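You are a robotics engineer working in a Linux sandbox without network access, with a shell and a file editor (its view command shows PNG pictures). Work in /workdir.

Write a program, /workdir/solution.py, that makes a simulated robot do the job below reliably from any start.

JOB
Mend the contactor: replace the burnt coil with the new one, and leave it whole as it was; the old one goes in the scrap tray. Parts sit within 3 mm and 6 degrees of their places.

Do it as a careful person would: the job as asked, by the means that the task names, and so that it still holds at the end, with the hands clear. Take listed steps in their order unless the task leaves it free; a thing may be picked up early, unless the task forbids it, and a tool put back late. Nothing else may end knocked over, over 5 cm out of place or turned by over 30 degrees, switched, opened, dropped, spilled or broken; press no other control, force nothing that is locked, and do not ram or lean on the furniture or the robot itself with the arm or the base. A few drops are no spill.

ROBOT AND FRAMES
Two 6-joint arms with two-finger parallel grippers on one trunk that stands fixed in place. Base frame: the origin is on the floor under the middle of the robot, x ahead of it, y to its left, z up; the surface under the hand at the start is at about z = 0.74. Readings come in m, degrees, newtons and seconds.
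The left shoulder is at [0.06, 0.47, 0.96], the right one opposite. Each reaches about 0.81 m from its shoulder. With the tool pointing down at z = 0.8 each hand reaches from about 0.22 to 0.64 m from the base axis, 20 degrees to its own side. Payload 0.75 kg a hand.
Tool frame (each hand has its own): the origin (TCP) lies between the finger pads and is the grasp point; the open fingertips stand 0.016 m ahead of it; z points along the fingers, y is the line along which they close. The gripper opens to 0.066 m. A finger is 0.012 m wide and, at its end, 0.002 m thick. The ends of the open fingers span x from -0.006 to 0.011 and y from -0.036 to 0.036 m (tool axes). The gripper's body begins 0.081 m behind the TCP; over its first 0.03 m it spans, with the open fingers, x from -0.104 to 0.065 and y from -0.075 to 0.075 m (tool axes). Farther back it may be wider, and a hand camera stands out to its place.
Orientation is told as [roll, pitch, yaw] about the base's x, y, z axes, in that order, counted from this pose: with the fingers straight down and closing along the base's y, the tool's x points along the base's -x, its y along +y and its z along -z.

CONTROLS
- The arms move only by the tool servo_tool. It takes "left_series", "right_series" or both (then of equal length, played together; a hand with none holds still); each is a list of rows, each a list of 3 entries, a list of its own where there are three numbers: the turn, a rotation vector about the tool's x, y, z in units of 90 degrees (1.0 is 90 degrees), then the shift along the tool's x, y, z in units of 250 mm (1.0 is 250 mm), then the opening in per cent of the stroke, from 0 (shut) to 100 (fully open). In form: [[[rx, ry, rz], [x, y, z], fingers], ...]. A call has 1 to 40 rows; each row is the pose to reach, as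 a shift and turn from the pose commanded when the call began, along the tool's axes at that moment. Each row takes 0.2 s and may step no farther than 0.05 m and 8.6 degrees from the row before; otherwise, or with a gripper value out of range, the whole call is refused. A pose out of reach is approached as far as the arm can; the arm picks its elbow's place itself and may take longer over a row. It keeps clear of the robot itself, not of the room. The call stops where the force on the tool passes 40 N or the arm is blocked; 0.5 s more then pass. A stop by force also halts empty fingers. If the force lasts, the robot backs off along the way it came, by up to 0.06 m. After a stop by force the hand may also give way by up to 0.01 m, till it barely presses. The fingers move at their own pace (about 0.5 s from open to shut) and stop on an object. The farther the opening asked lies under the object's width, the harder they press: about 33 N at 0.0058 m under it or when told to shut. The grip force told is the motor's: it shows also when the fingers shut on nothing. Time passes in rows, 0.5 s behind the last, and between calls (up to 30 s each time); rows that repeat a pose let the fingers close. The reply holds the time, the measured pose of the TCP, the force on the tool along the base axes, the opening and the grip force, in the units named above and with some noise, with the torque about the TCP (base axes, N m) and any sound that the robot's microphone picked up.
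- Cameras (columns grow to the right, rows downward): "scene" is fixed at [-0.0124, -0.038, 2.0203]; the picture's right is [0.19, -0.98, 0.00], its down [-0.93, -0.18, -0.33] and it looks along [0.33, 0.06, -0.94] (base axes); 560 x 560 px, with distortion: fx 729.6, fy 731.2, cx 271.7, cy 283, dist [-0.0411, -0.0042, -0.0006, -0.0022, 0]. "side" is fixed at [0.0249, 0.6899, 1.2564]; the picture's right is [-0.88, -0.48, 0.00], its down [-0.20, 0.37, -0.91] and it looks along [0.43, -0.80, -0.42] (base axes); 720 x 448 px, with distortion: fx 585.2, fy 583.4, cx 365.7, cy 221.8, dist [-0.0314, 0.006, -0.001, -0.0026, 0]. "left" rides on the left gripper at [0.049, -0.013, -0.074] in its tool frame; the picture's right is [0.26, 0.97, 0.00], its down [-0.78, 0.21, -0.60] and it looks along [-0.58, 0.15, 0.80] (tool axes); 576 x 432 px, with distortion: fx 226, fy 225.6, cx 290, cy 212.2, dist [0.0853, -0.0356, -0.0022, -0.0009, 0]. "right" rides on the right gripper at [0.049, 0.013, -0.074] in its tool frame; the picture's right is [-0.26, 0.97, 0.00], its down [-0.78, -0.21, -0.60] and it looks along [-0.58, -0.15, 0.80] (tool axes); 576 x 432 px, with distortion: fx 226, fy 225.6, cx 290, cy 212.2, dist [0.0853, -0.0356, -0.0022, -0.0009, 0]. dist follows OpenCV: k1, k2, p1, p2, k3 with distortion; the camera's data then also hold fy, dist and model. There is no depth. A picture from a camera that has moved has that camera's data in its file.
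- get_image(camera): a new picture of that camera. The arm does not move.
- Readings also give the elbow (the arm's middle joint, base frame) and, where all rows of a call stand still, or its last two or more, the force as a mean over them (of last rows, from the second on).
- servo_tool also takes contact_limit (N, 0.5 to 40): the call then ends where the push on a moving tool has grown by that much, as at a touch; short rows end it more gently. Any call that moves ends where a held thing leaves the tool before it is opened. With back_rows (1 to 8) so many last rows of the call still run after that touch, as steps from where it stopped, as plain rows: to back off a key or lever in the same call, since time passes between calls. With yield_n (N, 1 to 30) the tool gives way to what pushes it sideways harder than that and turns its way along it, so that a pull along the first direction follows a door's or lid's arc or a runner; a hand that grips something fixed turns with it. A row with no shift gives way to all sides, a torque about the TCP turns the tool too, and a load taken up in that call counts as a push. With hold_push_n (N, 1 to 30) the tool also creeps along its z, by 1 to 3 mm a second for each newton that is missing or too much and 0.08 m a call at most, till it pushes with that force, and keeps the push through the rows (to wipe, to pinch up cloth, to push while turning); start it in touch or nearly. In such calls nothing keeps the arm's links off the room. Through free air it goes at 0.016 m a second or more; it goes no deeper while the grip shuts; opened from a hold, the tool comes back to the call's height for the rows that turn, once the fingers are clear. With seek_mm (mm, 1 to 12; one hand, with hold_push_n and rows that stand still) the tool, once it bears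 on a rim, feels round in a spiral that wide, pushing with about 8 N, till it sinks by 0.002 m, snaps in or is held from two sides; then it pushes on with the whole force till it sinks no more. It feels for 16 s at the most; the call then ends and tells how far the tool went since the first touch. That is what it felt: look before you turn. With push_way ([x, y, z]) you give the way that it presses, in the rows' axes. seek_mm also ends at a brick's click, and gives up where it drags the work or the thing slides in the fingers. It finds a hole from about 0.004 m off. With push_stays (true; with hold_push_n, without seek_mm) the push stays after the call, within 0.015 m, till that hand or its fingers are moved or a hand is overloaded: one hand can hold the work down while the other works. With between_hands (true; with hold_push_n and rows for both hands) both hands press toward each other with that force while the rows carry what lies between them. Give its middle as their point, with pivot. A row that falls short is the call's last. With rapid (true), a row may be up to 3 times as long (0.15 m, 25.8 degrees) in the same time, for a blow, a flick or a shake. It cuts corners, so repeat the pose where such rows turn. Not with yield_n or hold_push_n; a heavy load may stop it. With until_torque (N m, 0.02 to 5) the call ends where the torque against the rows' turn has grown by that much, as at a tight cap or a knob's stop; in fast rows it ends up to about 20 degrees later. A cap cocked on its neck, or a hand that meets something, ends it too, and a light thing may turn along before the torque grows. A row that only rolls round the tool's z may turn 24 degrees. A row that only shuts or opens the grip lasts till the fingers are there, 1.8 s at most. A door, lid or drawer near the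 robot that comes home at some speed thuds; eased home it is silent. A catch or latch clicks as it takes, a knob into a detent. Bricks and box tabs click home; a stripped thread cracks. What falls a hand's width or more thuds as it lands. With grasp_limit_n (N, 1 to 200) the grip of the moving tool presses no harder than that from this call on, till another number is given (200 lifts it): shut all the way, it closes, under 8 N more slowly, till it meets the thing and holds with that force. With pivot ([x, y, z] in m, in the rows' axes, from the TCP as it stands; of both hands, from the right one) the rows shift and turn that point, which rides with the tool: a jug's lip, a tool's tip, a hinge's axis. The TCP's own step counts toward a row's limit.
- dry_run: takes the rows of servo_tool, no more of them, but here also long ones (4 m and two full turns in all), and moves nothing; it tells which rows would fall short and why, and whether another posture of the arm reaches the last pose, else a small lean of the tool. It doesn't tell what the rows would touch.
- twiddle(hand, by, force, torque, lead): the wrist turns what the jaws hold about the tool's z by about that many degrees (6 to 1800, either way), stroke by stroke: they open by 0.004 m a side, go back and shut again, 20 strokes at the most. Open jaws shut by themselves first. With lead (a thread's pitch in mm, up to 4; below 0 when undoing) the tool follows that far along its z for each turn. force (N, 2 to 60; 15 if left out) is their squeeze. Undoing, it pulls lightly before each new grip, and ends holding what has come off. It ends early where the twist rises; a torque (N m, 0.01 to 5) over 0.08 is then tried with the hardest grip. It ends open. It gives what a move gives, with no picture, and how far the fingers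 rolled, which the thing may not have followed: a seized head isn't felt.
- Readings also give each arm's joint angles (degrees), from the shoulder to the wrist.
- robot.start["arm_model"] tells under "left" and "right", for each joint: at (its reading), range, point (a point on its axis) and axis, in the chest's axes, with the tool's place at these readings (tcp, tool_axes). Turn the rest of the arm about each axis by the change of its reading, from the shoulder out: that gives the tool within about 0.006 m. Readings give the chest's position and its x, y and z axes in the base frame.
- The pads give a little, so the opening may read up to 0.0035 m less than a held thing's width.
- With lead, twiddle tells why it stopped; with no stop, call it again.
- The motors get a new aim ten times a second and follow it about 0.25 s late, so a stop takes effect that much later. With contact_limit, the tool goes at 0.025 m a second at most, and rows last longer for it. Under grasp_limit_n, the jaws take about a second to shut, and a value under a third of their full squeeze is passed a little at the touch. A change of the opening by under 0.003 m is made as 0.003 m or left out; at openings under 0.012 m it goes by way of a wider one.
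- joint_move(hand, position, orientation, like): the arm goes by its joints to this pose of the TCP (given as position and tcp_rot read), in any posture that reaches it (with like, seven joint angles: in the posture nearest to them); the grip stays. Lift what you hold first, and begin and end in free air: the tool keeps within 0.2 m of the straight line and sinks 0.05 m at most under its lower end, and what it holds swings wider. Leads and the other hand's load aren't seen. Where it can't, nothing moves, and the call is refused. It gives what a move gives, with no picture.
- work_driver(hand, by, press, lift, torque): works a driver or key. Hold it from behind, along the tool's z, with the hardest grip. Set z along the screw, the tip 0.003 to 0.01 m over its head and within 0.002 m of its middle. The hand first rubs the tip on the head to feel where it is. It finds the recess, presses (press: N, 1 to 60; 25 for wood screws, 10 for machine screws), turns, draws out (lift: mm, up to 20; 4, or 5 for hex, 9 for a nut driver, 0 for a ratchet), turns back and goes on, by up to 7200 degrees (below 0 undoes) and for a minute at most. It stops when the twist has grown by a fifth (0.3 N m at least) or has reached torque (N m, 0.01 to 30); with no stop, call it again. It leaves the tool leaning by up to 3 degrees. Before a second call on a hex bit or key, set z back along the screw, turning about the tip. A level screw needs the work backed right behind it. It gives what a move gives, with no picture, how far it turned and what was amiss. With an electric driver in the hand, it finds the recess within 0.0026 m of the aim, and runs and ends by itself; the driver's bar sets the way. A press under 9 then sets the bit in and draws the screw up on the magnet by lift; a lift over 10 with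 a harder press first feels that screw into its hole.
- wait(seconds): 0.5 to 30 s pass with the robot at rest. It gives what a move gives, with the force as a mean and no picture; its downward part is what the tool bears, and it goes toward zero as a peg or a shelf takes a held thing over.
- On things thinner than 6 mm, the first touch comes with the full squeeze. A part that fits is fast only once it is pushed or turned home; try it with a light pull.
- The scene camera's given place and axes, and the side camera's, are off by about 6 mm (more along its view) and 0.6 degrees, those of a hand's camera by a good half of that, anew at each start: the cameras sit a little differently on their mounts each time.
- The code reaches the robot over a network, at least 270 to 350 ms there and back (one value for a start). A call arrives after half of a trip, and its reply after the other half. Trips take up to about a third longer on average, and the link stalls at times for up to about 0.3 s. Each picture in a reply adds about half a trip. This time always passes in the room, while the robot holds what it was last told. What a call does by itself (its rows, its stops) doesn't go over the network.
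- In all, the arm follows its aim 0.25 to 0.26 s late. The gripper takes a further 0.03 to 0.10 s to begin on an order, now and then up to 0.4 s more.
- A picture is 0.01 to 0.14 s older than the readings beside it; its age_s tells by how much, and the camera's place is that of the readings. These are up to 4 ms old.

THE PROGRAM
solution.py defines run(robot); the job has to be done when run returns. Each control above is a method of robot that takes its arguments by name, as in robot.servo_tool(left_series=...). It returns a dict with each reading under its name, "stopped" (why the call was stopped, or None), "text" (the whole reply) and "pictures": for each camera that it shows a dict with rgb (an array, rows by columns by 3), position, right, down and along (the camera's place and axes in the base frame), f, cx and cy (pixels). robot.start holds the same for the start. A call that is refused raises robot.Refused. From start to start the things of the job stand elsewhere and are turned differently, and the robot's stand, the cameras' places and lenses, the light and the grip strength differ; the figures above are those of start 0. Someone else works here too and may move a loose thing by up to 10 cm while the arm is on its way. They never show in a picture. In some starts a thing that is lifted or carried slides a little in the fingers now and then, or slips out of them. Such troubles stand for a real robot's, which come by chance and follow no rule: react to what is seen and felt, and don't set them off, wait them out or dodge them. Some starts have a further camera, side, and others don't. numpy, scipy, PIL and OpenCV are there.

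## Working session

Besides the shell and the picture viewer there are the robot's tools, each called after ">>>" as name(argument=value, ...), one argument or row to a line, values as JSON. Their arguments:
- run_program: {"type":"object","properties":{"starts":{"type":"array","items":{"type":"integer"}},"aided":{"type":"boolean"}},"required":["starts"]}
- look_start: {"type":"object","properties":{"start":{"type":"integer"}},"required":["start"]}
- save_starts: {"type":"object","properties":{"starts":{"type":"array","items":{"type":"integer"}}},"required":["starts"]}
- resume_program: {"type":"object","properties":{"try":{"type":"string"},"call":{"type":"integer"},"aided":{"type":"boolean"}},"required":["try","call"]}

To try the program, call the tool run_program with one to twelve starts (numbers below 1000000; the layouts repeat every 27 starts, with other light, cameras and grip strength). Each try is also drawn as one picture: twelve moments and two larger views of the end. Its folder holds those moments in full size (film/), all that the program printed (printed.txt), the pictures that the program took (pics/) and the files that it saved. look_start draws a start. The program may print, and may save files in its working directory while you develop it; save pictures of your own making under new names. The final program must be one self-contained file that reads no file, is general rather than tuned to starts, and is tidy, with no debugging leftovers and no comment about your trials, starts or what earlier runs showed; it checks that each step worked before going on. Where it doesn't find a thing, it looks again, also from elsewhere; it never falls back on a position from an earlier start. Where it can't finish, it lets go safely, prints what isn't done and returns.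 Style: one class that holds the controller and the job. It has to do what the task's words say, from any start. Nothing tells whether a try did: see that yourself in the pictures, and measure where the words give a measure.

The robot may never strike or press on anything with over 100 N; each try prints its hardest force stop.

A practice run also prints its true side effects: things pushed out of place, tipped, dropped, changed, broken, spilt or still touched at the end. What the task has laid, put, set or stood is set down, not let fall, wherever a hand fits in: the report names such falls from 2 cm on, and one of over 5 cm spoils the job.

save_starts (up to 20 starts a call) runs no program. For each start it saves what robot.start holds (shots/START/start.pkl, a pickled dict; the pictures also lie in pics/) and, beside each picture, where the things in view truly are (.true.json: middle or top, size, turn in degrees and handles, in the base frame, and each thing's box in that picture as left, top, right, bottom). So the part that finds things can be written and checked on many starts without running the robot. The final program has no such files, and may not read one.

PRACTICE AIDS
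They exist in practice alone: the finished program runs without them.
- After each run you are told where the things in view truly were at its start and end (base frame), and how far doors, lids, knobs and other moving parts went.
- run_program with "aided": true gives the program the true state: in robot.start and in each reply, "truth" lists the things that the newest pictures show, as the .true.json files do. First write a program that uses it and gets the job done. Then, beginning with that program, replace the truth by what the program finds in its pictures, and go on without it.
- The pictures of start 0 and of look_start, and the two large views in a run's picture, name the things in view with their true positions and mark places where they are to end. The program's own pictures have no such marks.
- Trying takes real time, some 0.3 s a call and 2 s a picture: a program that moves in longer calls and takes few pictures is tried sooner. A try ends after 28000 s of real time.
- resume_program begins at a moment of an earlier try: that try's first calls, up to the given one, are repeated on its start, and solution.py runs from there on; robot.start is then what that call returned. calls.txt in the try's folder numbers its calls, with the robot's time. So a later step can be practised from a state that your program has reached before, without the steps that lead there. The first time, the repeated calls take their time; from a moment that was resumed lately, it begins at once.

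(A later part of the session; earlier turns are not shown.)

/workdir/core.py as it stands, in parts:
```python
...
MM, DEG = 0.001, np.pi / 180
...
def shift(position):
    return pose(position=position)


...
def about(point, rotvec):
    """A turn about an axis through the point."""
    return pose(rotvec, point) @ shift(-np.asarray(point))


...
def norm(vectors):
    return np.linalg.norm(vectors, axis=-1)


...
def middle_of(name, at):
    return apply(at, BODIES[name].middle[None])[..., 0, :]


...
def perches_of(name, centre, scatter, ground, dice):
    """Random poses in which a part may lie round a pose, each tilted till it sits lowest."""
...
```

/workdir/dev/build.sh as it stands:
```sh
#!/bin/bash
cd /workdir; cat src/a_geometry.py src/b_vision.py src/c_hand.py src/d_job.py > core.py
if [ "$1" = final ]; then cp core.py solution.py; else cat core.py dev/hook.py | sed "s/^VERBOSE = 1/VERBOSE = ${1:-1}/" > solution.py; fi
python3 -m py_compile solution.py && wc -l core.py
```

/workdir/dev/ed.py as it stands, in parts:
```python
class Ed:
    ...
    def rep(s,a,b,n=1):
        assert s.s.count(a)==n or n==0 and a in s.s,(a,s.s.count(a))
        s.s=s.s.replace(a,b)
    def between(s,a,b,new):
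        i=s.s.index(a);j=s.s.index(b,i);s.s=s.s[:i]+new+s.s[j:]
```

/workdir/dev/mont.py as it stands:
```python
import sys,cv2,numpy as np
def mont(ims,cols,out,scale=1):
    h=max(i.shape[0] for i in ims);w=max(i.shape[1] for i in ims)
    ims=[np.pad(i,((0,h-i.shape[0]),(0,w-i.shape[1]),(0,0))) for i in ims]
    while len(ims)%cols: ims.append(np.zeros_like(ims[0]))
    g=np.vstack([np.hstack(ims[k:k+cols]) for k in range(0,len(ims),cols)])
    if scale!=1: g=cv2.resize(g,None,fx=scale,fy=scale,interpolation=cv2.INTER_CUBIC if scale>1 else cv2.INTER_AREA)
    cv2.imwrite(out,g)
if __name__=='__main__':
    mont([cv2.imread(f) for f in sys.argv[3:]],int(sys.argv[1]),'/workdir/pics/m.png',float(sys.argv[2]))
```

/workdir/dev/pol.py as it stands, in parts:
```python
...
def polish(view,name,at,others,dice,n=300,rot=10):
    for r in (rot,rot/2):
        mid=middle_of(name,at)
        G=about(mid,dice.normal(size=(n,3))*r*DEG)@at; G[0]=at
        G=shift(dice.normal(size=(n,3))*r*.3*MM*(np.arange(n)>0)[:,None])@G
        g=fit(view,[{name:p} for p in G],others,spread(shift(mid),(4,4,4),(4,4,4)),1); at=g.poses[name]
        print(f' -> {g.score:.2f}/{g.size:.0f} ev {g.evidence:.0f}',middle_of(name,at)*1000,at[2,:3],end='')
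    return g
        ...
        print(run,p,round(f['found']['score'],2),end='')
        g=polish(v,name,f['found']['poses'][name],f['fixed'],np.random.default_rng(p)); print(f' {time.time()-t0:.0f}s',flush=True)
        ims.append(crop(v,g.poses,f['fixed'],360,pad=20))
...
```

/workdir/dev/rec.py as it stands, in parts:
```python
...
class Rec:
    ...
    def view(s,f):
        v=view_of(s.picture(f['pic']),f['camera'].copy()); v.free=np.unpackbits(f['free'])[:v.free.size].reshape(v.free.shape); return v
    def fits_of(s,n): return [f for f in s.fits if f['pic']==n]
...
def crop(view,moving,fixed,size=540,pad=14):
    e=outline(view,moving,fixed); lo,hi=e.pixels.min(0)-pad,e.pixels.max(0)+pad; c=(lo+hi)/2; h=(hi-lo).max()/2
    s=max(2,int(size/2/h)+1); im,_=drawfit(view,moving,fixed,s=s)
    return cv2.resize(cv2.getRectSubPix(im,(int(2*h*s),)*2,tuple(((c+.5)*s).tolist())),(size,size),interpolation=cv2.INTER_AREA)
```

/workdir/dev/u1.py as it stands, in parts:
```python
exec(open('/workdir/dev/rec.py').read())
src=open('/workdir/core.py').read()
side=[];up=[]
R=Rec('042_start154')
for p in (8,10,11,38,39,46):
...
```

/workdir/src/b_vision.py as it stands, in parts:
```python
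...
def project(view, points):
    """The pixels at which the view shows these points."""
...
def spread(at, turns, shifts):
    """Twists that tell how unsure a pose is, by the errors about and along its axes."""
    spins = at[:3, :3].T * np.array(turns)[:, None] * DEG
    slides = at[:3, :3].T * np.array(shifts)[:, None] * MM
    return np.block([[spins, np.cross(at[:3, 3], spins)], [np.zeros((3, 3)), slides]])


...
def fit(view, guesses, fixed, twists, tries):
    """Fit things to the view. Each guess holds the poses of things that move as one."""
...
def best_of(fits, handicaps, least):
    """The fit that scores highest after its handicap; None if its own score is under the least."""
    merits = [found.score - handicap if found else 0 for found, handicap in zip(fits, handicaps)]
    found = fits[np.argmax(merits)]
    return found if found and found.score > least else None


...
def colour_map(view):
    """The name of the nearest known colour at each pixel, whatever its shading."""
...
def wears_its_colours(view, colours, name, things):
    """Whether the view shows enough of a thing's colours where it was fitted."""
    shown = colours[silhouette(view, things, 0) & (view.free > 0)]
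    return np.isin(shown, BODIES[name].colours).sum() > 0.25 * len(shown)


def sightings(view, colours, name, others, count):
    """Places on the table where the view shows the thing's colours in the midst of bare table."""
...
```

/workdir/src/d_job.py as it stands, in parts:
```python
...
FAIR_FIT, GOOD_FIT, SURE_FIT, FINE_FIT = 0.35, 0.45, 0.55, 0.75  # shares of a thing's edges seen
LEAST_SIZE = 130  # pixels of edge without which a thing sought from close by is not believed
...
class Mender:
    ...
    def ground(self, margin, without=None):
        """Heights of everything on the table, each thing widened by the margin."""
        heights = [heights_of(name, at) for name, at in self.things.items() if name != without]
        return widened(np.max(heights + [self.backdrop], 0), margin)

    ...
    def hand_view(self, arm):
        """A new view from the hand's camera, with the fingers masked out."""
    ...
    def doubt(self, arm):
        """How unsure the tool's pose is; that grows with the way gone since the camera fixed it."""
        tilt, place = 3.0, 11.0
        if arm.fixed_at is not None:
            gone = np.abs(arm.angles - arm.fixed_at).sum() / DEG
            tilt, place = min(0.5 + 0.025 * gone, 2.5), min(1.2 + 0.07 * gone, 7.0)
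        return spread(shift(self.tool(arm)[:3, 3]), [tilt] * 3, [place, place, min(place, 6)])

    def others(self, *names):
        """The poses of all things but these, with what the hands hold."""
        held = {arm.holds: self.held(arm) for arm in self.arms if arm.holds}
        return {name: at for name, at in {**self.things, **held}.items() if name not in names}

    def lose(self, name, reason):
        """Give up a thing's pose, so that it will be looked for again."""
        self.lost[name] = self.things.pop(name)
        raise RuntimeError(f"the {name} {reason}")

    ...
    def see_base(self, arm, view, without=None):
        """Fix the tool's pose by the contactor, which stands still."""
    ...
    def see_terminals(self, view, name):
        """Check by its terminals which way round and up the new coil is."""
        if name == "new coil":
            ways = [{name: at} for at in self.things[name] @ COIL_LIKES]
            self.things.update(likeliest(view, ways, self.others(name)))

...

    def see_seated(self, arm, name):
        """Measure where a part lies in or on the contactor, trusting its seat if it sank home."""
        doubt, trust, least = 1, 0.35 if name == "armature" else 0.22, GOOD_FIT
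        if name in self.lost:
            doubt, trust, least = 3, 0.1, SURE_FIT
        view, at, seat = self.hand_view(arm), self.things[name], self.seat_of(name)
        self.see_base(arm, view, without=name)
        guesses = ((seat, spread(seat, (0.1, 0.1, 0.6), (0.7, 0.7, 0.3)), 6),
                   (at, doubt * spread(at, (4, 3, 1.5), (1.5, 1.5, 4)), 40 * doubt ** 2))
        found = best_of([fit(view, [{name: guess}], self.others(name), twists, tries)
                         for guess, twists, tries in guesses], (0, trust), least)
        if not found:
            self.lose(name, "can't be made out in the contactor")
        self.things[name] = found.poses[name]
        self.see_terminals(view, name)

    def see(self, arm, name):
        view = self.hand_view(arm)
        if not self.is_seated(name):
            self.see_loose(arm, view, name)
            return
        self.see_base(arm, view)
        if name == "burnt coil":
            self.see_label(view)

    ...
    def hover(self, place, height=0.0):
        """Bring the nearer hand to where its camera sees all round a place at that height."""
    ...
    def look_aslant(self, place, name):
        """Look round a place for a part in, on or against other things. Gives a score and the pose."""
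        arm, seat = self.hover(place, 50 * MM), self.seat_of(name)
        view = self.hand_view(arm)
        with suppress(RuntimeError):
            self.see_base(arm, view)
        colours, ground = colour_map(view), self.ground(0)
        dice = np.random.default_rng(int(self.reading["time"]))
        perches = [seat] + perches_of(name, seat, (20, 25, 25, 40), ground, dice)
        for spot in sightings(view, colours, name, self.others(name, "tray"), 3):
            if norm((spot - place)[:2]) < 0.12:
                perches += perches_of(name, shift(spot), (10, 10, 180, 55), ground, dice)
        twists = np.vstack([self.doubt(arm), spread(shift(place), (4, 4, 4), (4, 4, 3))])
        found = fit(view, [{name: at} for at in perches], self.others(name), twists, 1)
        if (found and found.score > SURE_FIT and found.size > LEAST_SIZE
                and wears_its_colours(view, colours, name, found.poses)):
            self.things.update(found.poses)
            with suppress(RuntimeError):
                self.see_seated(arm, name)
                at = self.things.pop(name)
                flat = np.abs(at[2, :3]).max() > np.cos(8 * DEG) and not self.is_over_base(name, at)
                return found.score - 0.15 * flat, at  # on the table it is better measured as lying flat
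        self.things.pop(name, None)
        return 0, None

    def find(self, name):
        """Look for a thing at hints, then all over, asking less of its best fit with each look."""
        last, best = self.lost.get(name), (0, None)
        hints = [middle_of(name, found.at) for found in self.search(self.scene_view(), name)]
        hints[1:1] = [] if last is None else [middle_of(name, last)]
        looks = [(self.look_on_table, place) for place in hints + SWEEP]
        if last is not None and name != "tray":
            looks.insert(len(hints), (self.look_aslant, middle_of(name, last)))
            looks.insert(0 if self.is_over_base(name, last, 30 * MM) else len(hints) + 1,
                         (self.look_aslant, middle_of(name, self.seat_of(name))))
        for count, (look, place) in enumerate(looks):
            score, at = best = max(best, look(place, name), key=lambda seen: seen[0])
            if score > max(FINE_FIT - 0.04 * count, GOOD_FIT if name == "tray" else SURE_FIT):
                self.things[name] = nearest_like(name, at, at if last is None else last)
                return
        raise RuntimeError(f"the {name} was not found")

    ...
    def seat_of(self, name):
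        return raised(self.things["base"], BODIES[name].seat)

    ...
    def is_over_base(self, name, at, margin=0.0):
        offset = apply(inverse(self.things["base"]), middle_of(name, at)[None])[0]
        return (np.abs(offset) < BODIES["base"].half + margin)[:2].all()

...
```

```bash
cd /workdir; cat > dev/u2.py <<'E'
exec(open('/workdir/dev/rec.py').read())
UN=int(sys.argv[1])
_edges_at=edges_at
def edges_at(view,points,ways,before,after):
    e=_edges_at(view,points,ways,before,after)
    if UN:
        half=norm(project(view,points+ways*MM)-e.pixels); gaps=(e.pixels[:,None]-e.pixels).astype(np.float32)
        across=np.abs((gaps*e.normals).sum(2)); 
        cover=(across<1.5)&(np.sqrt(np.maximum((gaps**2).sum(2)-across**2,0))<=half)&(np.abs(e.normals@e.normals.T)>.9)
        e.weights=e.weights/np.maximum(cover.sum(1),1)
    return e
def polish(view,name,at,others,dice,n=300,rots=(10,)):
    for r in rots:
        mid=middle_of(name,at)
        G=about(mid,dice.normal(size=(n,3))*r*DEG)@at; G[0]=at
        G=shift(dice.normal(size=(n,3))*r*.3*MM*(np.arange(n)>0)[:,None])@G
        g=fit(view,[{name:p} for p in G],others,spread(shift(mid),(4,4,4),(4,4,4)),1); at=g.poses[name]
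        print(f' -> {g.score:.2f}/{g.size:.0f} ev {g.evidence:.0f}',middle_of(name,at).round(3)*1000,at[2,:3],end='')
    return g
ims=[]
for run,pics in [('042_start157',[16,21,33,38]),('039_start121',[1,6,23,40,57]),('042_start159',[16]),('040_start128',[4]),('042_start154',[12,68]),('040_start127',[21]),('042_start160',[91])]:
    R=Rec(run)
    for p in pics:
        f=[f for f in R.fits_of(p) if len(f['guesses'])>300][0]; v=R.view(f); name=list(f['found']['poses'])[0]; t0=time.time()
        g=fit(v,f['guesses'],f['fixed'],f['twists'],1)
        print(run,p,round(g.score,2),end='')
        g=polish(v,name,g.poses[name],f['fixed'],np.random.default_rng(p),rots=(10,6)); print(f' {time.time()-t0:.0f}s',wears_its_colours(v,colour_map(v),name,g.poses),flush=True)
        ims.append(crop(v,g.poses,f['fixed'],360,pad=20))
mont(ims,5,f'/workdir/pics/u{UN}.png')
E
export OMP_NUM_THREADS=1 OPENBLAS_NUM_THREADS=1; (python3 dev/u2.py 0 > /tmp/u0.txt 2>&1 & python3 dev/u2.py 1 > /tmp/u1.txt 2>&1; wait); cat /tmp/u0.txt; echo; cat /tmp/u1.txt
```

```text
042_start157 16 0.49 -> 0.67/284 ev 73 [382.  29. 805.] [ 0.22 -0.76  0.61] -> 0.66/285 ev 74 [382.  30. 805.] [ 0.22 -0.77  0.6 ] 26s True
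042_start157 21 0.47 -> 0.57/89 ev 15 [381.  28. 805.] [ 0.14 -0.72  0.68] -> 0.58/99 ev 17 [379.  27. 806.] [ 0.07 -0.73  0.68] 16s True
042_start157 33 0.52 -> 0.70/251 ev 73 [383.  29. 803.] [ 0.26 -0.75  0.61] -> 0.68/292 ev 78 [382.  29. 804.] [ 0.2  -0.77  0.61] 28s True
042_start157 38 0.41 -> 0.65/117 ev 28 [382.  25. 808.] [ 0.25 -0.71  0.66] -> 0.65/120 ev 29 [379.  24. 809.] [ 0.19 -0.73  0.66] 16s True
039_start121 1 0.41 -> 0.43/143 ev 4 [552.  98. 789.] [0.25 0.22 0.94] -> 0.48/158 ev 12 [552.  99. 791.] [0.13 0.25 0.96] 17s True
039_start121 6 0.56 -> 0.60/299 ev 54 [501.  41. 776.] [-0.56  0.43 -0.7 ] -> 0.59/303 ev 56 [500.  43. 778.] [-0.56  0.45 -0.69] 32s False
039_start121 23 0.41 -> 0.42/374 ev 5 [508. 102. 780.] [-0.07 -0.38  0.92] -> 0.45/439 ev 20 [509. 102. 780.] [-0.09 -0.38  0.92] 31s True
039_start121 40 0.51 -> 0.55/175 ev 25 [562.  71. 773.] [-0.67 -0.1   0.74] -> 0.59/176 ev 33 [563.  70. 772.] [-0.7   0.    0.71] 36s True
039_start121 57 0.52 -> 0.62/175 ev 38 [561.  72. 774.] [-0.72  0.02  0.7 ] -> 0.65/173 ev 43 [562.  71. 772.] [-0.71  0.03  0.7 ] 39s True
042_start159 16 0.61 -> 0.62/236 ev 50 [501.  91. 768.] [-0.01 -0.04  1.  ] -> 0.64/214 ev 50 [501.  91. 768.] [ 0.01 -0.03  1.  ] 24s True
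040_start128 4 0.95 -> 0.95/405 ev 223 [439.  43. 806.] [-0.01  0.    1.  ] -> 0.95/405 ev 223 [439.  43. 806.] [-0.01  0.    1.  ] 51s True
042_start154 12 0.83 -> 0.85/130 ev 58 [221. 208. 753.] [-1.    0.05 -0.01] -> 0.85/132 ev 59 [221. 208. 753.] [-1.   -0.01 -0.01] 26s True
042_start154 68 0.4 -> 0.43/384 ev 8 [342.  51. 813.] [ 0.36 -0.19  0.91] -> 0.45/395 ev 16 [342.  57. 814.] [ 0.35 -0.05  0.93] 24s False
040_start127 21 0.64 -> 0.71/122 ev 37 [477.  37. 761.] [ 0.   -0.01  1.  ] -> 0.71/121 ev 38 [478.  36. 760.] [-0. -0.  1.] 22s True
042_start160 91 0.95 -> 0.95/160 ev 88 [364. 299. 750.] [ 1.    0.01 -0.02] -> 0.95/161 ev 87 [364. 299. 751.] [ 1.    0.   -0.02] 17s True

042_start157 16 0.46 -> 0.68/235 ev 63 [382.  29. 805.] [ 0.2  -0.76  0.61] -> 0.69/237 ev 67 [382.  29. 805.] [ 0.2  -0.77  0.61] 33s True
042_start157 21 0.46 -> 0.54/83 ev 11 [380.  28. 806.] [ 0.06 -0.72  0.69] -> 0.57/84 ev 14 [380.  25. 806.] [ 0.08 -0.79  0.6 ] 20s True
042_start157 33 0.59 -> 0.69/232 ev 66 [382.  29. 805.] [ 0.22 -0.77  0.6 ] -> 0.70/231 ev 68 [382.  29. 804.] [ 0.22 -0.77  0.6 ] 35s True
042_start157 38 0.53 -> 0.55/42 ev 6 [391.  87. 792.] [-0.38 -0.35  0.85] -> 0.58/38 ev 7 [392.  87. 790.] [-0.45 -0.35  0.82] 18s True
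039_start121 1 0.39 -> 0.44/118 ev 4 [552.  96. 790.] [-0.17 -0.01  0.99] -> 0.47/119 ev 8 [550.  98. 792.] [-0.2   0.1   0.97] 21s True
039_start121 6 0.37 -> 0.41/106 ev 1 [567.  68. 764.] [-0.97 -0.13 -0.18] -> 0.42/111 ev 1 [568.  67. 763.] [-0.97 -0.18 -0.19] 40s True
039_start121 23 0.35 -> 0.38/187 ev -3 [502. 109. 792.] [0.96 0.18 0.21] -> 0.39/187 ev -2 [502. 109. 792.] [0.96 0.18 0.21] 46s True
039_start121 40 0.36 -> 0.36/169 ev -8 [515. 103. 800.] [ 0.92  0.28 -0.27] -> 0.37/168 ev -6 [514. 103. 800.] [ 0.92  0.26 -0.29] 52s True
039_start121 57 0.51 -> 0.64/164 ev 38 [561.  72. 774.] [-0.72  0.02  0.7 ] -> 0.66/163 ev 41 [562.  71. 772.] [-0.71  0.03  0.7 ] 56s True
042_start159 16 0.61 -> 0.63/209 ev 47 [501.  91. 769.] [-0.   -0.03  1.  ] -> 0.63/217 ev 49 [501.  91. 768.] [-0.   -0.03  1.  ] 33s True
040_start128 4 0.95 -> 0.95/405 ev 223 [439.  43. 806.] [-0.01  0.    1.  ] -> 0.95/405 ev 223 [439.  43. 806.] [-0.01  0.    1.  ] 61s True
042_start154 12 0.86 -> 0.88/113 ev 54 [221. 209. 753.] [-1.   -0.04 -0.01] -> 0.88/115 ev 55 [221. 208. 752.] [-1.   -0.04 -0.01] 28s True
042_start154 68 0.39 -> 0.51/169 ev 16 [351.  54. 815.] [-0.96  0.08  0.26] -> 0.52/164 ev 20 [353.  54. 815.] [-0.92  0.06  0.38] 28s False
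040_start127 21 0.63 -> 0.73/109 ev 36 [477.  37. 761.] [ 0.01 -0.    1.  ] -> 0.74/107 ev 36 [478.  36. 760.] [-0. -0.  1.] 29s True
042_start160 91 0.95 -> 0.95/160 ev 88 [364. 299. 750.] [ 1.    0.01 -0.02] -> 0.95/161 ev 87 [364. 299. 751.] [ 1.    0.   -0.02] 20s True
```

```bash
cd /workdir; cat > dev/u3.py <<'E'
exec(open('/workdir/dev/rec.py').read())
S=[('042_start157',[16,21,33,38,50]),('039_start121',[1,6,23,40,57,74,91]),('042_start159',[16]),('042_start154',[12,68]),('040_start127',[21])]
S=[(r,p) for r,ps in S for p in ps][int(sys.argv[1])::2]
for run,p in S:
        R=Rec(run)
        f=[f for f in R.fits_of(p) if len(f['guesses'])>300][0]; v=R.view(f); name=list(f['found']['poses'])[0]; t0=time.time()
        P=f['found']['poses']
        print(run,p,round(f['found']['score'],2),end='')
        for k in range(2):
            g=fit(v,[P],f['fixed'],spread(shift(middle_of(name,P[name])),[10]*3,[4]*3),300); P=g.poses; at=P[name]
            print(f' -> {g.score:.2f}/{g.size:.0f}',middle_of(name,at).round(3)*1000,at[2,:3],end='')
        print(f' {time.time()-t0:.0f}s',wears_its_colours(v,colour_map(v),name,g.poses),flush=True)
E
export OMP_NUM_THREADS=1 OPENBLAS_NUM_THREADS=1; (python3 dev/u3.py 0 > /tmp/u0.txt 2>&1 & python3 dev/u3.py 1 > /tmp/u1.txt 2>&1; wait); cat /tmp/u0.txt /tmp/u1.txt | sort; cat dev/resume.py dev/t15.py dev/t22.py; python3 dev/resume.py 042_start157
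```

```text
039_start121 1 0.41 -> 0.45/146 [553.  97. 788.] [0.13 0.22 0.97] -> 0.47/141 [552.  97. 789.] [0.16 0.16 0.97] 3s True
039_start121 23 0.41 -> 0.42/288 [508.  95. 787.] [-0.02 -0.01  1.  ] -> 0.42/289 [508.  95. 787.] [-0.01  0.    1.  ] 5s True
039_start121 40 0.51 -> 0.55/178 [561.  73. 776.] [-0.67 -0.04  0.74] -> 0.58/178 [561.  72. 774.] [-0.72  0.02  0.7 ] 4s True
039_start121 57 0.52 -> 0.61/175 [560.  72. 775.] [-0.72  0.02  0.69] -> 0.64/174 [561.  71. 773.] [-0.72  0.03  0.7 ] 4s True
039_start121 6 0.56 -> 0.57/317 [499.  41. 775.] [-0.56  0.25 -0.79] -> 0.56/328 [499.  42. 776.] [-0.56  0.3  -0.77] 4s False
039_start121 74 0.53 -> 0.62/147 [560.  74. 775.] [ 0.72  0.03 -0.69] -> 0.67/146 [561.  73. 773.] [ 0.71  0.04 -0.7 ] 4s True
039_start121 91 0.57 -> 0.58/330 [512. 110. 782.] [ 0.25 -0.37 -0.9 ] -> 0.58/337 [511. 110. 783.] [ 0.26 -0.38 -0.89] 4s True
040_start127 21 0.64 -> 0.71/121 [477.  37. 761.] [ 0.01 -0.    1.  ] -> 0.72/121 [478.  36. 760.] [-0.01  0.    1.  ] 3s True
042_start154 12 0.83 -> 0.67/170 [224. 212. 762.] [ 0.99 -0.04 -0.12] -> 0.67/173 [224. 212. 762.] [ 0.99 -0.05 -0.13] 4s True
042_start154 68 0.55 -> 0.55/175 [334.  35. 765.] [ 0.92  0.39 -0.09] -> 0.52/172 [334.  35. 767.] [ 0.95  0.31 -0.09] 4s False
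042_start157 16 0.49 -> 0.67/285 [382.  30. 805.] [ 0.21 -0.77  0.61] -> 0.66/284 [382.  29. 805.] [ 0.22 -0.77  0.6 ] 4s True
042_start157 21 0.47 -> 0.56/88 [382.  30. 804.] [ 0.15 -0.71  0.68] -> 0.57/88 [382.  29. 804.] [ 0.16 -0.72  0.68] 3s True
042_start157 33 0.52 -> 0.70/242 [382.  29. 804.] [ 0.24 -0.77  0.6 ] -> 0.70/242 [382.  29. 804.] [ 0.23 -0.76  0.6 ] 4s True
042_start157 38 0.41 -> 0.59/107 [382.  29. 805.] [ 0.15 -0.73  0.67] -> 0.60/107 [382.  28. 805.] [ 0.16 -0.73  0.67] 3s True
042_start157 50 0.51 -> 0.69/240 [383.  29. 804.] [ 0.23 -0.77  0.6 ] -> 0.69/243 [383.  29. 804.] [ 0.23 -0.77  0.6 ] 4s True
042_start159 16 0.61 -> 0.64/222 [501.  92. 769.] [-0.01 -0.02  1.  ] -> 0.65/232 [501.  91. 769.] [-0.   -0.04  1.  ] 4s True
# usage: resume.py RUN CALL test.py [verbose]; without CALL lists the snapshots
import sys,pickle,base64,subprocess
d=pickle.load(open(f'/workdir/runs/{sys.argv[1]}/record.pkl','rb'))['states']
if len(sys.argv)<3: print({k:v[:2] for k,v in d.items()});sys.exit()
subprocess.run(['/workdir/dev/build.sh',(sys.argv+['1'])[4]])
open('/workdir/solution.py','a').write(f'\nBLOB={base64.b64encode(d[int(sys.argv[2])][2])!r}\n'+open(sys.argv[3]).read())

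def run(robot):
    import io, contextlib
    global STEPS
    m, a = resumed(robot, BLOB); buf = io.StringIO()
    STEPS = STEPS[STEPS.index(a):]; Dev.survey = lambda s: True
    with contextlib.redirect_stdout(buf):
        try: m.mend()
        except Exception: print('CRASH', traceback.format_exc())
        finish(m)
    open('log.txt', 'w').write(buf.getvalue())
    print('\n'.join([l[:90] for l in buf.getvalue().split('\n') if l.startswith(('Trouble', 'Not done', 'END', 'CRASH')) or 'snap' in l][-7:]))

def run(robot):
    import io, contextlib
    m, a = resumed(robot, BLOB); m.mishaps = 1; a = ('armature', 'seat'); buf = io.StringIO()
    steps = list(STEPS)[list(STEPS).index(a):]
    with contextlib.redirect_stdout(buf):
        try:
            while steps and m.persist(m.advance, *steps[0]): del steps[0]
            m.persist(m.withdraw); print('left', steps)
        except Exception: print('CRASH', traceback.format_exc())
        finish(m)
    open('log.txt', 'w').write(buf.getvalue())
    print('\n'.join([l[:90] for l in buf.getvalue().split('\n') if l.startswith(('Trouble', 'left', 'END', 'CRASH')) or 'snap' in l][-7:]))
{3: ('advance', 'cover'), 29: ('advance', 'carrier'), 52: ('advance', 'armature'), 72: ('advance', 'burnt coil'), 88: ('recover', ()), 92: ('advance', 'burnt coil'), 133: ('recover', ()), 136: ('advance', 'burnt coil'), 177: ('recover', ()), 180: ('advance', 'burnt coil'), 221: ('recover', ()), 224: ('advance', 'new coil'), 234: ('insert', 'new coil'), 259: ('advance', 'armature'), 270: ('insert', 'armature'), 290: ('advance', 'carrier'), 299: ('insert', 'carrier'), 326: ('advance', 'cover'), 339: ('insert', 'cover'), 370: ('advance', 'cover')}
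```

```bash
cd /workdir; python3 - <<'E'
exec(open('/workdir/dev/ed.py').read())
with Ed('src/d_job.py') as e:
    e.between('    def see_seated(','    def see(self','''    def fit_in_seat(self, view, name):
        seat = self.seat_of(name)
        return fit(view, [{name: seat}], self.others(name), spread(seat, (0.1, 0.1, 0.6), (0.7, 0.7, 0.3)), 6)

    def see_seated(self, arm, name):
        """Measure where a part lies that was put into the contactor, trusting that it sank home."""
        view, at = self.hand_view(arm), self.things[name]
        self.see_base(arm, view, without=name)
        free = fit(view, [{name: at}], self.others(name), spread(at, (4, 3, 1.5), (1.5, 1.5, 4)), 40)
        trust = 0.35 if name == "armature" else 0.22
        found = best_of([self.fit_in_seat(view, name), free], (0, trust), GOOD_FIT)
        if not found:
            self.lose(name, "can't be made out in the contactor")
        self.things[name] = found.poses[name]
        self.see_terminals(view, name)

''')
    e.between('        colours, ground = colour_map(view), self.ground(0)\n','    def find(self','''        colours, ground, others = colour_map(view), self.ground(0), self.others(name)
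        dice = np.random.default_rng(int(self.reading["time"]))
        perches = perches_of(name, self.seat_of(name), (20, 25, 25, 40), ground, dice)
        for spot in sightings(view, colours, name, self.others(name, "tray"), 3):
            if norm((spot - place)[:2]) < 0.12:
                perches += perches_of(name, shift(spot), (10, 10, 180, 55), ground, dice)
        twists = np.vstack([self.doubt(arm), spread(shift(place), (4, 4, 4), (4, 4, 3))])
        found = fit(view, [{name: at} for at in perches], others, twists, 1)
        for _ in range(2 if found else 0):
            twists = spread(shift(middle_of(name, found.poses[name])), [10] * 3, [4] * 3)
            found = fit(view, [found.poses], others, twists, 300) or found
        found = best_of([self.fit_in_seat(view, name), found], (0, 0.1), SURE_FIT)
        if not found or found.size < LEAST_SIZE or not wears_its_colours(view, colours, name, found.poses):
            return 0, None
        at = found.poses[name]
        flat = np.abs(at[2, :3]).max() > np.cos(8 * DEG) and not self.is_over_base(name, at)
        return found.score - 0.15 * flat, at  # on the table it is better measured as lying flat

''')
    e.rep('''        arm, seat = self.hover(place, 50 * MM), self.seat_of(name)
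''','''        arm = self.hover(place, 50 * MM)
''')
E
awk 'length>108' src/*.py; python3 dev/resume.py 042_start157 92 dev/t15.py 2
```

```text
        return fit(view, [{name: seat}], self.others(name), spread(seat, (0.1, 0.1, 0.6), (0.7, 0.7, 0.3)), 6)
1509 core.py
```

>>> resume_program(
  try="042_start157",
  call=92,
)

```text
start 157: the program ran to its end; ended at 507 s after 184 calls; force stops 0; side effects: none; picture: runs/043_start157/film.png
truly, at the start (base frame, m): new coil middle [0.557, -0.105, 0.755], turned -175.0 degrees; arc cover middle [0.4, 0.045, 0.809], turned -90.0 degrees; burnt coil middle [0.4, 0.045, 0.767], turned -90.0 degrees; scrap tray top [0.374, -0.089, 0.744], turned -89.0 degrees; scrap tray middle [0.374, -0.089, 0.755], turned -89.0 degrees; blue plug middle [0.325, -0.371, 0.746], turned -90.0 degrees; brown plug middle [0.285, -0.371, 0.746], turned -90.0 degrees; black plug middle [0.365, -0.383, 0.746], turned -90.0 degrees; green plug middle [0.245, -0.383, 0.746], turned -90.0 degrees; grey plug middle [0.205, -0.395, 0.746], turned -90.0 degrees; leaflet middle [0.733, 0.067, 0.873], turned -90.0 degrees
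truly, at the end (base frame, m): new coil middle [0.401, 0.046, 0.767], turned -90.0 degrees; arc cover middle [0.4, 0.045, 0.809], turned -90.0 degrees; burnt coil middle [0.375, -0.088, 0.767], turned -36.0 degrees; scrap tray top [0.374, -0.089, 0.744], turned -89.0 degrees; black plug middle [0.365, -0.383, 0.746], turned -90.0 degrees; blue plug middle [0.325, -0.371, 0.746], turned -90.0 degrees; brown plug middle [0.285, -0.371, 0.746], turned -90.0 degrees; green plug middle [0.245, -0.383, 0.746], turned -90.0 degrees; grey plug middle [0.205, -0.395, 0.746], turned -90.0 degrees; wiring chart middle [0.699, -0.47, 0.873], turned -90.0 degrees
  t=497 call 180 HEARD snap STOP None F=[2.7, -2.6, 21.6] w=0.0
END t 506.6 calls 184 pics 37 cpu 90
```

```bash
cd /workdir; ls runs | tail -3; grep -v '^     mv\|mount' runs/043_start157/log.txt | cut -c1-200 | head -40; python3 dev/resume.py 042_start154; python3 dev/resume.py 042_start160
```

```text
042_start162
042_start163
043_start157
   fit p0 ['burnt coil'] s=0.09 n=153 u=1.2 d=[-11.03   1.63  -0.01] r=[-0.   -0.    0.28]
   fit p0 ['burnt coil'] s=0.03 n=130 u=0.9 d=[6.81 4.33 0.01] r=[-0.    0.    0.07]
   fit p0 ['burnt coil'] s=0.27 n=132 u=1.4 d=[-7.05 10.47 -0.  ] r=[-0.   -0.    0.38]
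  t=163 p0 SEARCH burnt coil 0.27/132 [500.97 368.7 ] up=[0. 0. 1.]; 0.09/153 [161.67 279.8 ] up=[0. 0. 1.]; 0.03/130 [176.01 311.41] up=[0. 0. 1.];
   fit p1 ['base'] s=0.65 n=752 u=0.6 d=[ 1.87 -1.89  0.07] r=[-0.2   0.54  0.12]
   fit p1 ['burnt coil'] s=0.41 n=273 u=0.8 d=[ 2.34 -0.24 -0.67] r=[ 1.23  1.93 -0.95]
   fit p1 ['burnt coil'] s=0.68 n=283 u=2.0 d=[-2.43 -1.6   4.76] r=[-12.74   3.41  -5.65]
   fit p1 ['burnt coil'] s=0.67 n=283 u=0.2 d=[-0.25  0.14  0.67] r=[-0.72  0.08 -0.24]
   fit p1 ['burnt coil'] s=0.09 n=218 u=0.2 d=[ 0.04 -0.13  0.01] r=[0.   0.   0.01]
  t=169 p1 PERCH burnt coil [397.17  50.91 768.  ] 0.67
   fit p2 ['burnt coil'] s=0.41 n=210 u=1.6 d=[-13.38  10.69   0.62] r=[ 1.02  0.41 -0.58]
   fit p2 ['burnt coil'] s=0.42 n=240 u=1.6 d=[14.18  8.69  1.09] r=[ 0.94 -0.75 -0.57]
   fit p2 ['burnt coil'] s=0.31 n=87 u=0.9 d=[ 8.34 -4.33  4.56] r=[-0.78 -0.63  1.96]
   fit none ['burnt coil']
  t=198 p2 SEARCH burnt coil 0.42/240 [490.21 370.29] up=[-1.  0.  0.]; 0.41/210 [490.25 372.06] up=[1. 0. 0.]; 0.31/87 [729.59 284.79] up=[ 0. -1.  0.];
   fit p3 ['burnt coil'] s=0.29 n=48 u=0.8 d=[17.49 -9.45  6.16] r=[ 0.37 -0.62 -1.67]
   fit p3 ['burnt coil'] s=0.38 n=45 u=1.5 d=[-16.08  -9.81 -10.44] r=[-1.87  1.3   0.58]
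   fit p3 ['burnt coil'] s=0.40 n=93 u=0.5 d=[11.19  0.93  0.09] r=[ 0.06 -0.01 -0.95]
   fit p3 ['burnt coil'] s=0.15 n=221 u=2.9 d=[-33.27  12.7   -0.61] r=[ 0.71  2.45 -0.65]
  t=216 p3 SEARCH burnt coil 0.40/93 [692.67  94.95] up=[0. 1. 0.]; 0.38/45 [428.12  83.34] up=[0. 1. 0.]; 0.29/48 [669.32 323.46] up=[ 0. -1.  0.];
   fit p4 ['burnt coil'] s=0.19 n=170 u=1.2 d=[-14.67  -4.14  -1.01] r=[-0.25  1.08 -0.61]
   fit p4 ['burnt coil'] s=0.21 n=184 u=0.9 d=[-11.16   3.44  -2.22] r=[ 0.38  0.79 -0.37]
   fit p4 ['burnt coil'] s=0.22 n=201 u=0.9 d=[-10.83   5.15  -1.54] r=[ 0.37  0.91 -0.41]
   fit p4 ['burnt coil'] s=0.32 n=29 u=2.3 d=[ 23.1   36.75 -24.86] r=[3.18 0.78 3.07]
  t=235 p4 SEARCH burnt coil 0.32/29 [392.8 -43. ] up=[ 0. -1.  0.]; 0.21/184 [183.48 252.5 ] up=[-1.  0.  0.]; 0.19/170 [182.65 215.33] up=[-1.  0.  0.]; 0.22/201 [183.43 280.53] up=[-1.  0.  0.];
t=235 call 12 p5 PLAN burnt coil->tray right via=tray up=[ 0.2 -0.8  0.6]>[ 0. -1.  0.] from [378.19  22.96 819.8 ] lean 17 span 0.515 roll -33 to [366.48 -76.59 783.06] lean -20 span 0.511 roll -67
   fit p5 ['burnt coil'] s=0.53 n=217 u=0.6 d=[-0.57 -4.15 -1.13] r=[0.25 0.16 0.03]
   fit p6 ['burnt coil'] s=0.53 n=221 u=0.6 d=[-0.08 -0.47 -0.79] r=[-0.01  0.04 -0.09]
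  t=270 descend touch=False e=[-0.33  0.06 -0.69] F=[-6.3, -9.0, 4.4]
  t=272 grip 47.7 F=[-4.8, -6.9, 4.5] skew=[-1.27 -1.54  0.35] off=[-4.79  4.91  0.21]
   fit p7 ['burnt coil'] s=0.37 n=171 u=0.9 d=[-0.06  0.05  0.  ] r=[-0.02 -0.02 -0.01]
   fit p7 ['burnt coil'] s=0.67 n=164 u=1.9 d=[-0.49 -0.16 -2.55] r=[-0.09 -0.2   0.29]
   fit p7 ['burnt coil'] s=0.79 n=286 u=2.1 d=[-0.13 -0.21 -9.99] r=[-0.63 -0.53  0.29]
  t=276 p7 grip moved [-3.3   0.1   9.19] [ 0.02  0.82 -0.3 ]
   fit p7 ['tray'] s=0.67 n=669 u=1.2 d=[-2.07 -6.02 -1.5 ] r=[ 0.77 -1.49  0.47]
  t=284 descend touch=True e=[-0.34 -0.35 17.83] F=[-4.1, -2.5, 14.1]
   fit p8 ['burnt coil'] s=0.70 n=181 u=1.7 d=[0.34 0.92 3.2 ] r=[0.1  0.06 0.68]
t=290 call 39 p9 PLAN new coil->seat right via=seat up=[0. 0. 1.]>[0. 0. 1.] from [546.3  -97.31 768.84] lean 30 span 0.532 roll 59 to [397.19  44.08 780.84] lean 30 span 0.534 roll -63
   fit p9 ['new coil'] s=0.79 n=294 u=1.1 d=[ 1.81 -7.95 -2.26] r=[-0.58  0.55  0.42]
   fit p10 ['new coil'] s=0.80 n=351 u=0.4 d=[-0.65  0.01  0.4 ] r=[ 0.23 -0.15  0.02]
{3: ('advance', 'cover'), 25: ('advance', 'carrier'), 39: ('recover', ()), 43: ('advance', 'carrier'), 55: ('advance', 'armature'), 78: ('advance', 'burnt coil'), 101: ('advance', 'new coil'), 113: ('insert', 'new coil'), 134: ('advance', 'armature'), 143: ('insert', 'armature'), 163: ('advance', 'carrier'), 176: ('recover', ()), 180: ('advance', 'carrier'), 195: ('recover', ()), 198: ('advance', 'carrier'), 213: ('recover', ()), 216: ('advance', 'carrier'), 231: ('recover', ()), 234: ('advance', 'carrier'), 255: ('recover', ()), 259: ('advance', 'carrier'), 279: ('recover', ()), 283: ('advance', 'carrier'), 298: ('recover', ()), 301: ('advance', 'carrier'), 320: ('recover', ()), 324: ('advance', 'carrier'), 349: ('recover',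 ()), 353: ('advance', 'carrier'), 373: ('recover', ()), 377: ('advance', 'carrier'), 396: ('recover', ())}
{3: ('advance', 'cover'), 15: ('recover', ()), 18: ('advance', 'cover'), 50: ('advance', 'carrier'), 74: ('advance', 'armature'), 97: ('advance', 'burnt coil'), 122: ('advance', 'new coil'), 125: ('recover', ()), 129: ('advance', 'new coil'), 157: ('advance', 'new coil'), 167: ('insert', 'new coil'), 189: ('advance', 'armature'), 197: ('insert', 'armature'), 200: ('recover', ()), 204: ('advance', 'armature'), 210: ('recover', ()), 214: ('advance', 'armature'), 228: ('recover', ()), 232: ('advance', 'armature'), 244: ('recover', ()), 248: ('advance', 'armature'), 260: ('recover', ()), 264: ('advance', 'armature'), 286: ('recover', ()), 290: ('advance', 'armature'), 320: ('recover', ()), 324: ('advance', 'armature'), 336: ('recover', ()), 340: ('advance', 'armature'), 355: ('recover', ()), 358: ('advance', 'armature'), 377: ('recover', ()), 381: ('advance', 'armature'), 396: ('recover', ()), 399: ('advance', 'armature'), 414: ('recover', ())}
```

```bash
cd /workdir; python3 - <<'E'
exec(open('/workdir/dev/ed.py').read())
with Ed('src/d_job.py') as e:
    e.rep('''        seat = self.seat_of(name)
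        return fit(view, [{name: seat}], self.others(name), spread(seat, (0.1, 0.1, 0.6), (0.7, 0.7, 0.3)), 6)
''','''        twists = spread(self.seat_of(name), (0.1, 0.1, 0.6), (0.7, 0.7, 0.3))
        return fit(view, [{name: self.seat_of(name)}], self.others(name), twists, 6)
''')
E
python3 dev/resume.py 042_start160 204 dev/t15.py 2
```

```text
1509 core.py
```

>>> resume_program(
  try="042_start160",
  call=204,
)

```text
start 160: the program ran to its end; ended at 1107 s after 260 calls; force stops 0; side effects: none; picture: runs/044_start160/film.png
truly, at the start (base frame, m): new coil middle [0.528, -0.039, 0.755], turned 29.0 degrees; arc cover middle [0.5, 0.145, 0.809], turned -90.0 degrees; burnt coil middle [0.5, 0.145, 0.767], turned -90.0 degrees; scrap tray top [0.356, -0.087, 0.744], turned -142.0 degrees; scrap tray middle [0.356, -0.087, 0.755], turned -142.0 degrees; leaflet middle [0.708, 0.123, 0.873], turned -99.0 degrees; green plug middle [0.345, -0.283, 0.746], turned -90.0 degrees; brown plug middle [0.385, -0.271, 0.746], turned -90.0 degrees; grey plug middle [0.305, -0.295, 0.746], turned -90.0 degrees; blue plug middle [0.425, -0.271, 0.746], turned -90.0 degrees; black plug middle [0.465, -0.283, 0.746], turned -90.0 degrees
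truly, at the end (base frame, m): new coil middle [0.5, 0.145, 0.767], turned -90.0 degrees; iron armature middle [0.521, 0.251, 0.75], turned 5.0 degrees; contact carrier middle [0.46, 0.317, 0.75], turned -91.0 degrees; arc cover middle [0.356, 0.155, 0.757], turned -90.0 degrees; burnt coil middle [0.352, -0.083, 0.759], turned -51.0 degrees; scrap tray top [0.356, -0.087, 0.744], turned -142.0 degrees; grey plug middle [0.305, -0.295, 0.746], turned -90.0 degrees; green plug middle [0.345, -0.283, 0.746], turned -90.0 degrees; brown plug middle [0.385, -0.271, 0.746], turned -90.0 degrees; blue plug middle [0.425, -0.271, 0.746], turned -90.0 degrees; black plug middle [0.465, -0.283, 0.746], turned -90.0 degrees; scrap tray middle [0.356, -0.087, 0.755], turned -142.0 degrees
Trouble: the armature is not where it was expected.
Trouble: the armature is not where it was expected.
Trouble: the armature is not between the fingers.
Trouble: the armature is not where it was expected.
Trouble: the armature is not where it was expected.
Not done: armature to seat, carrier to seat, cover to seat
END t 1106.9 calls 260 pics 68 cpu 277
```

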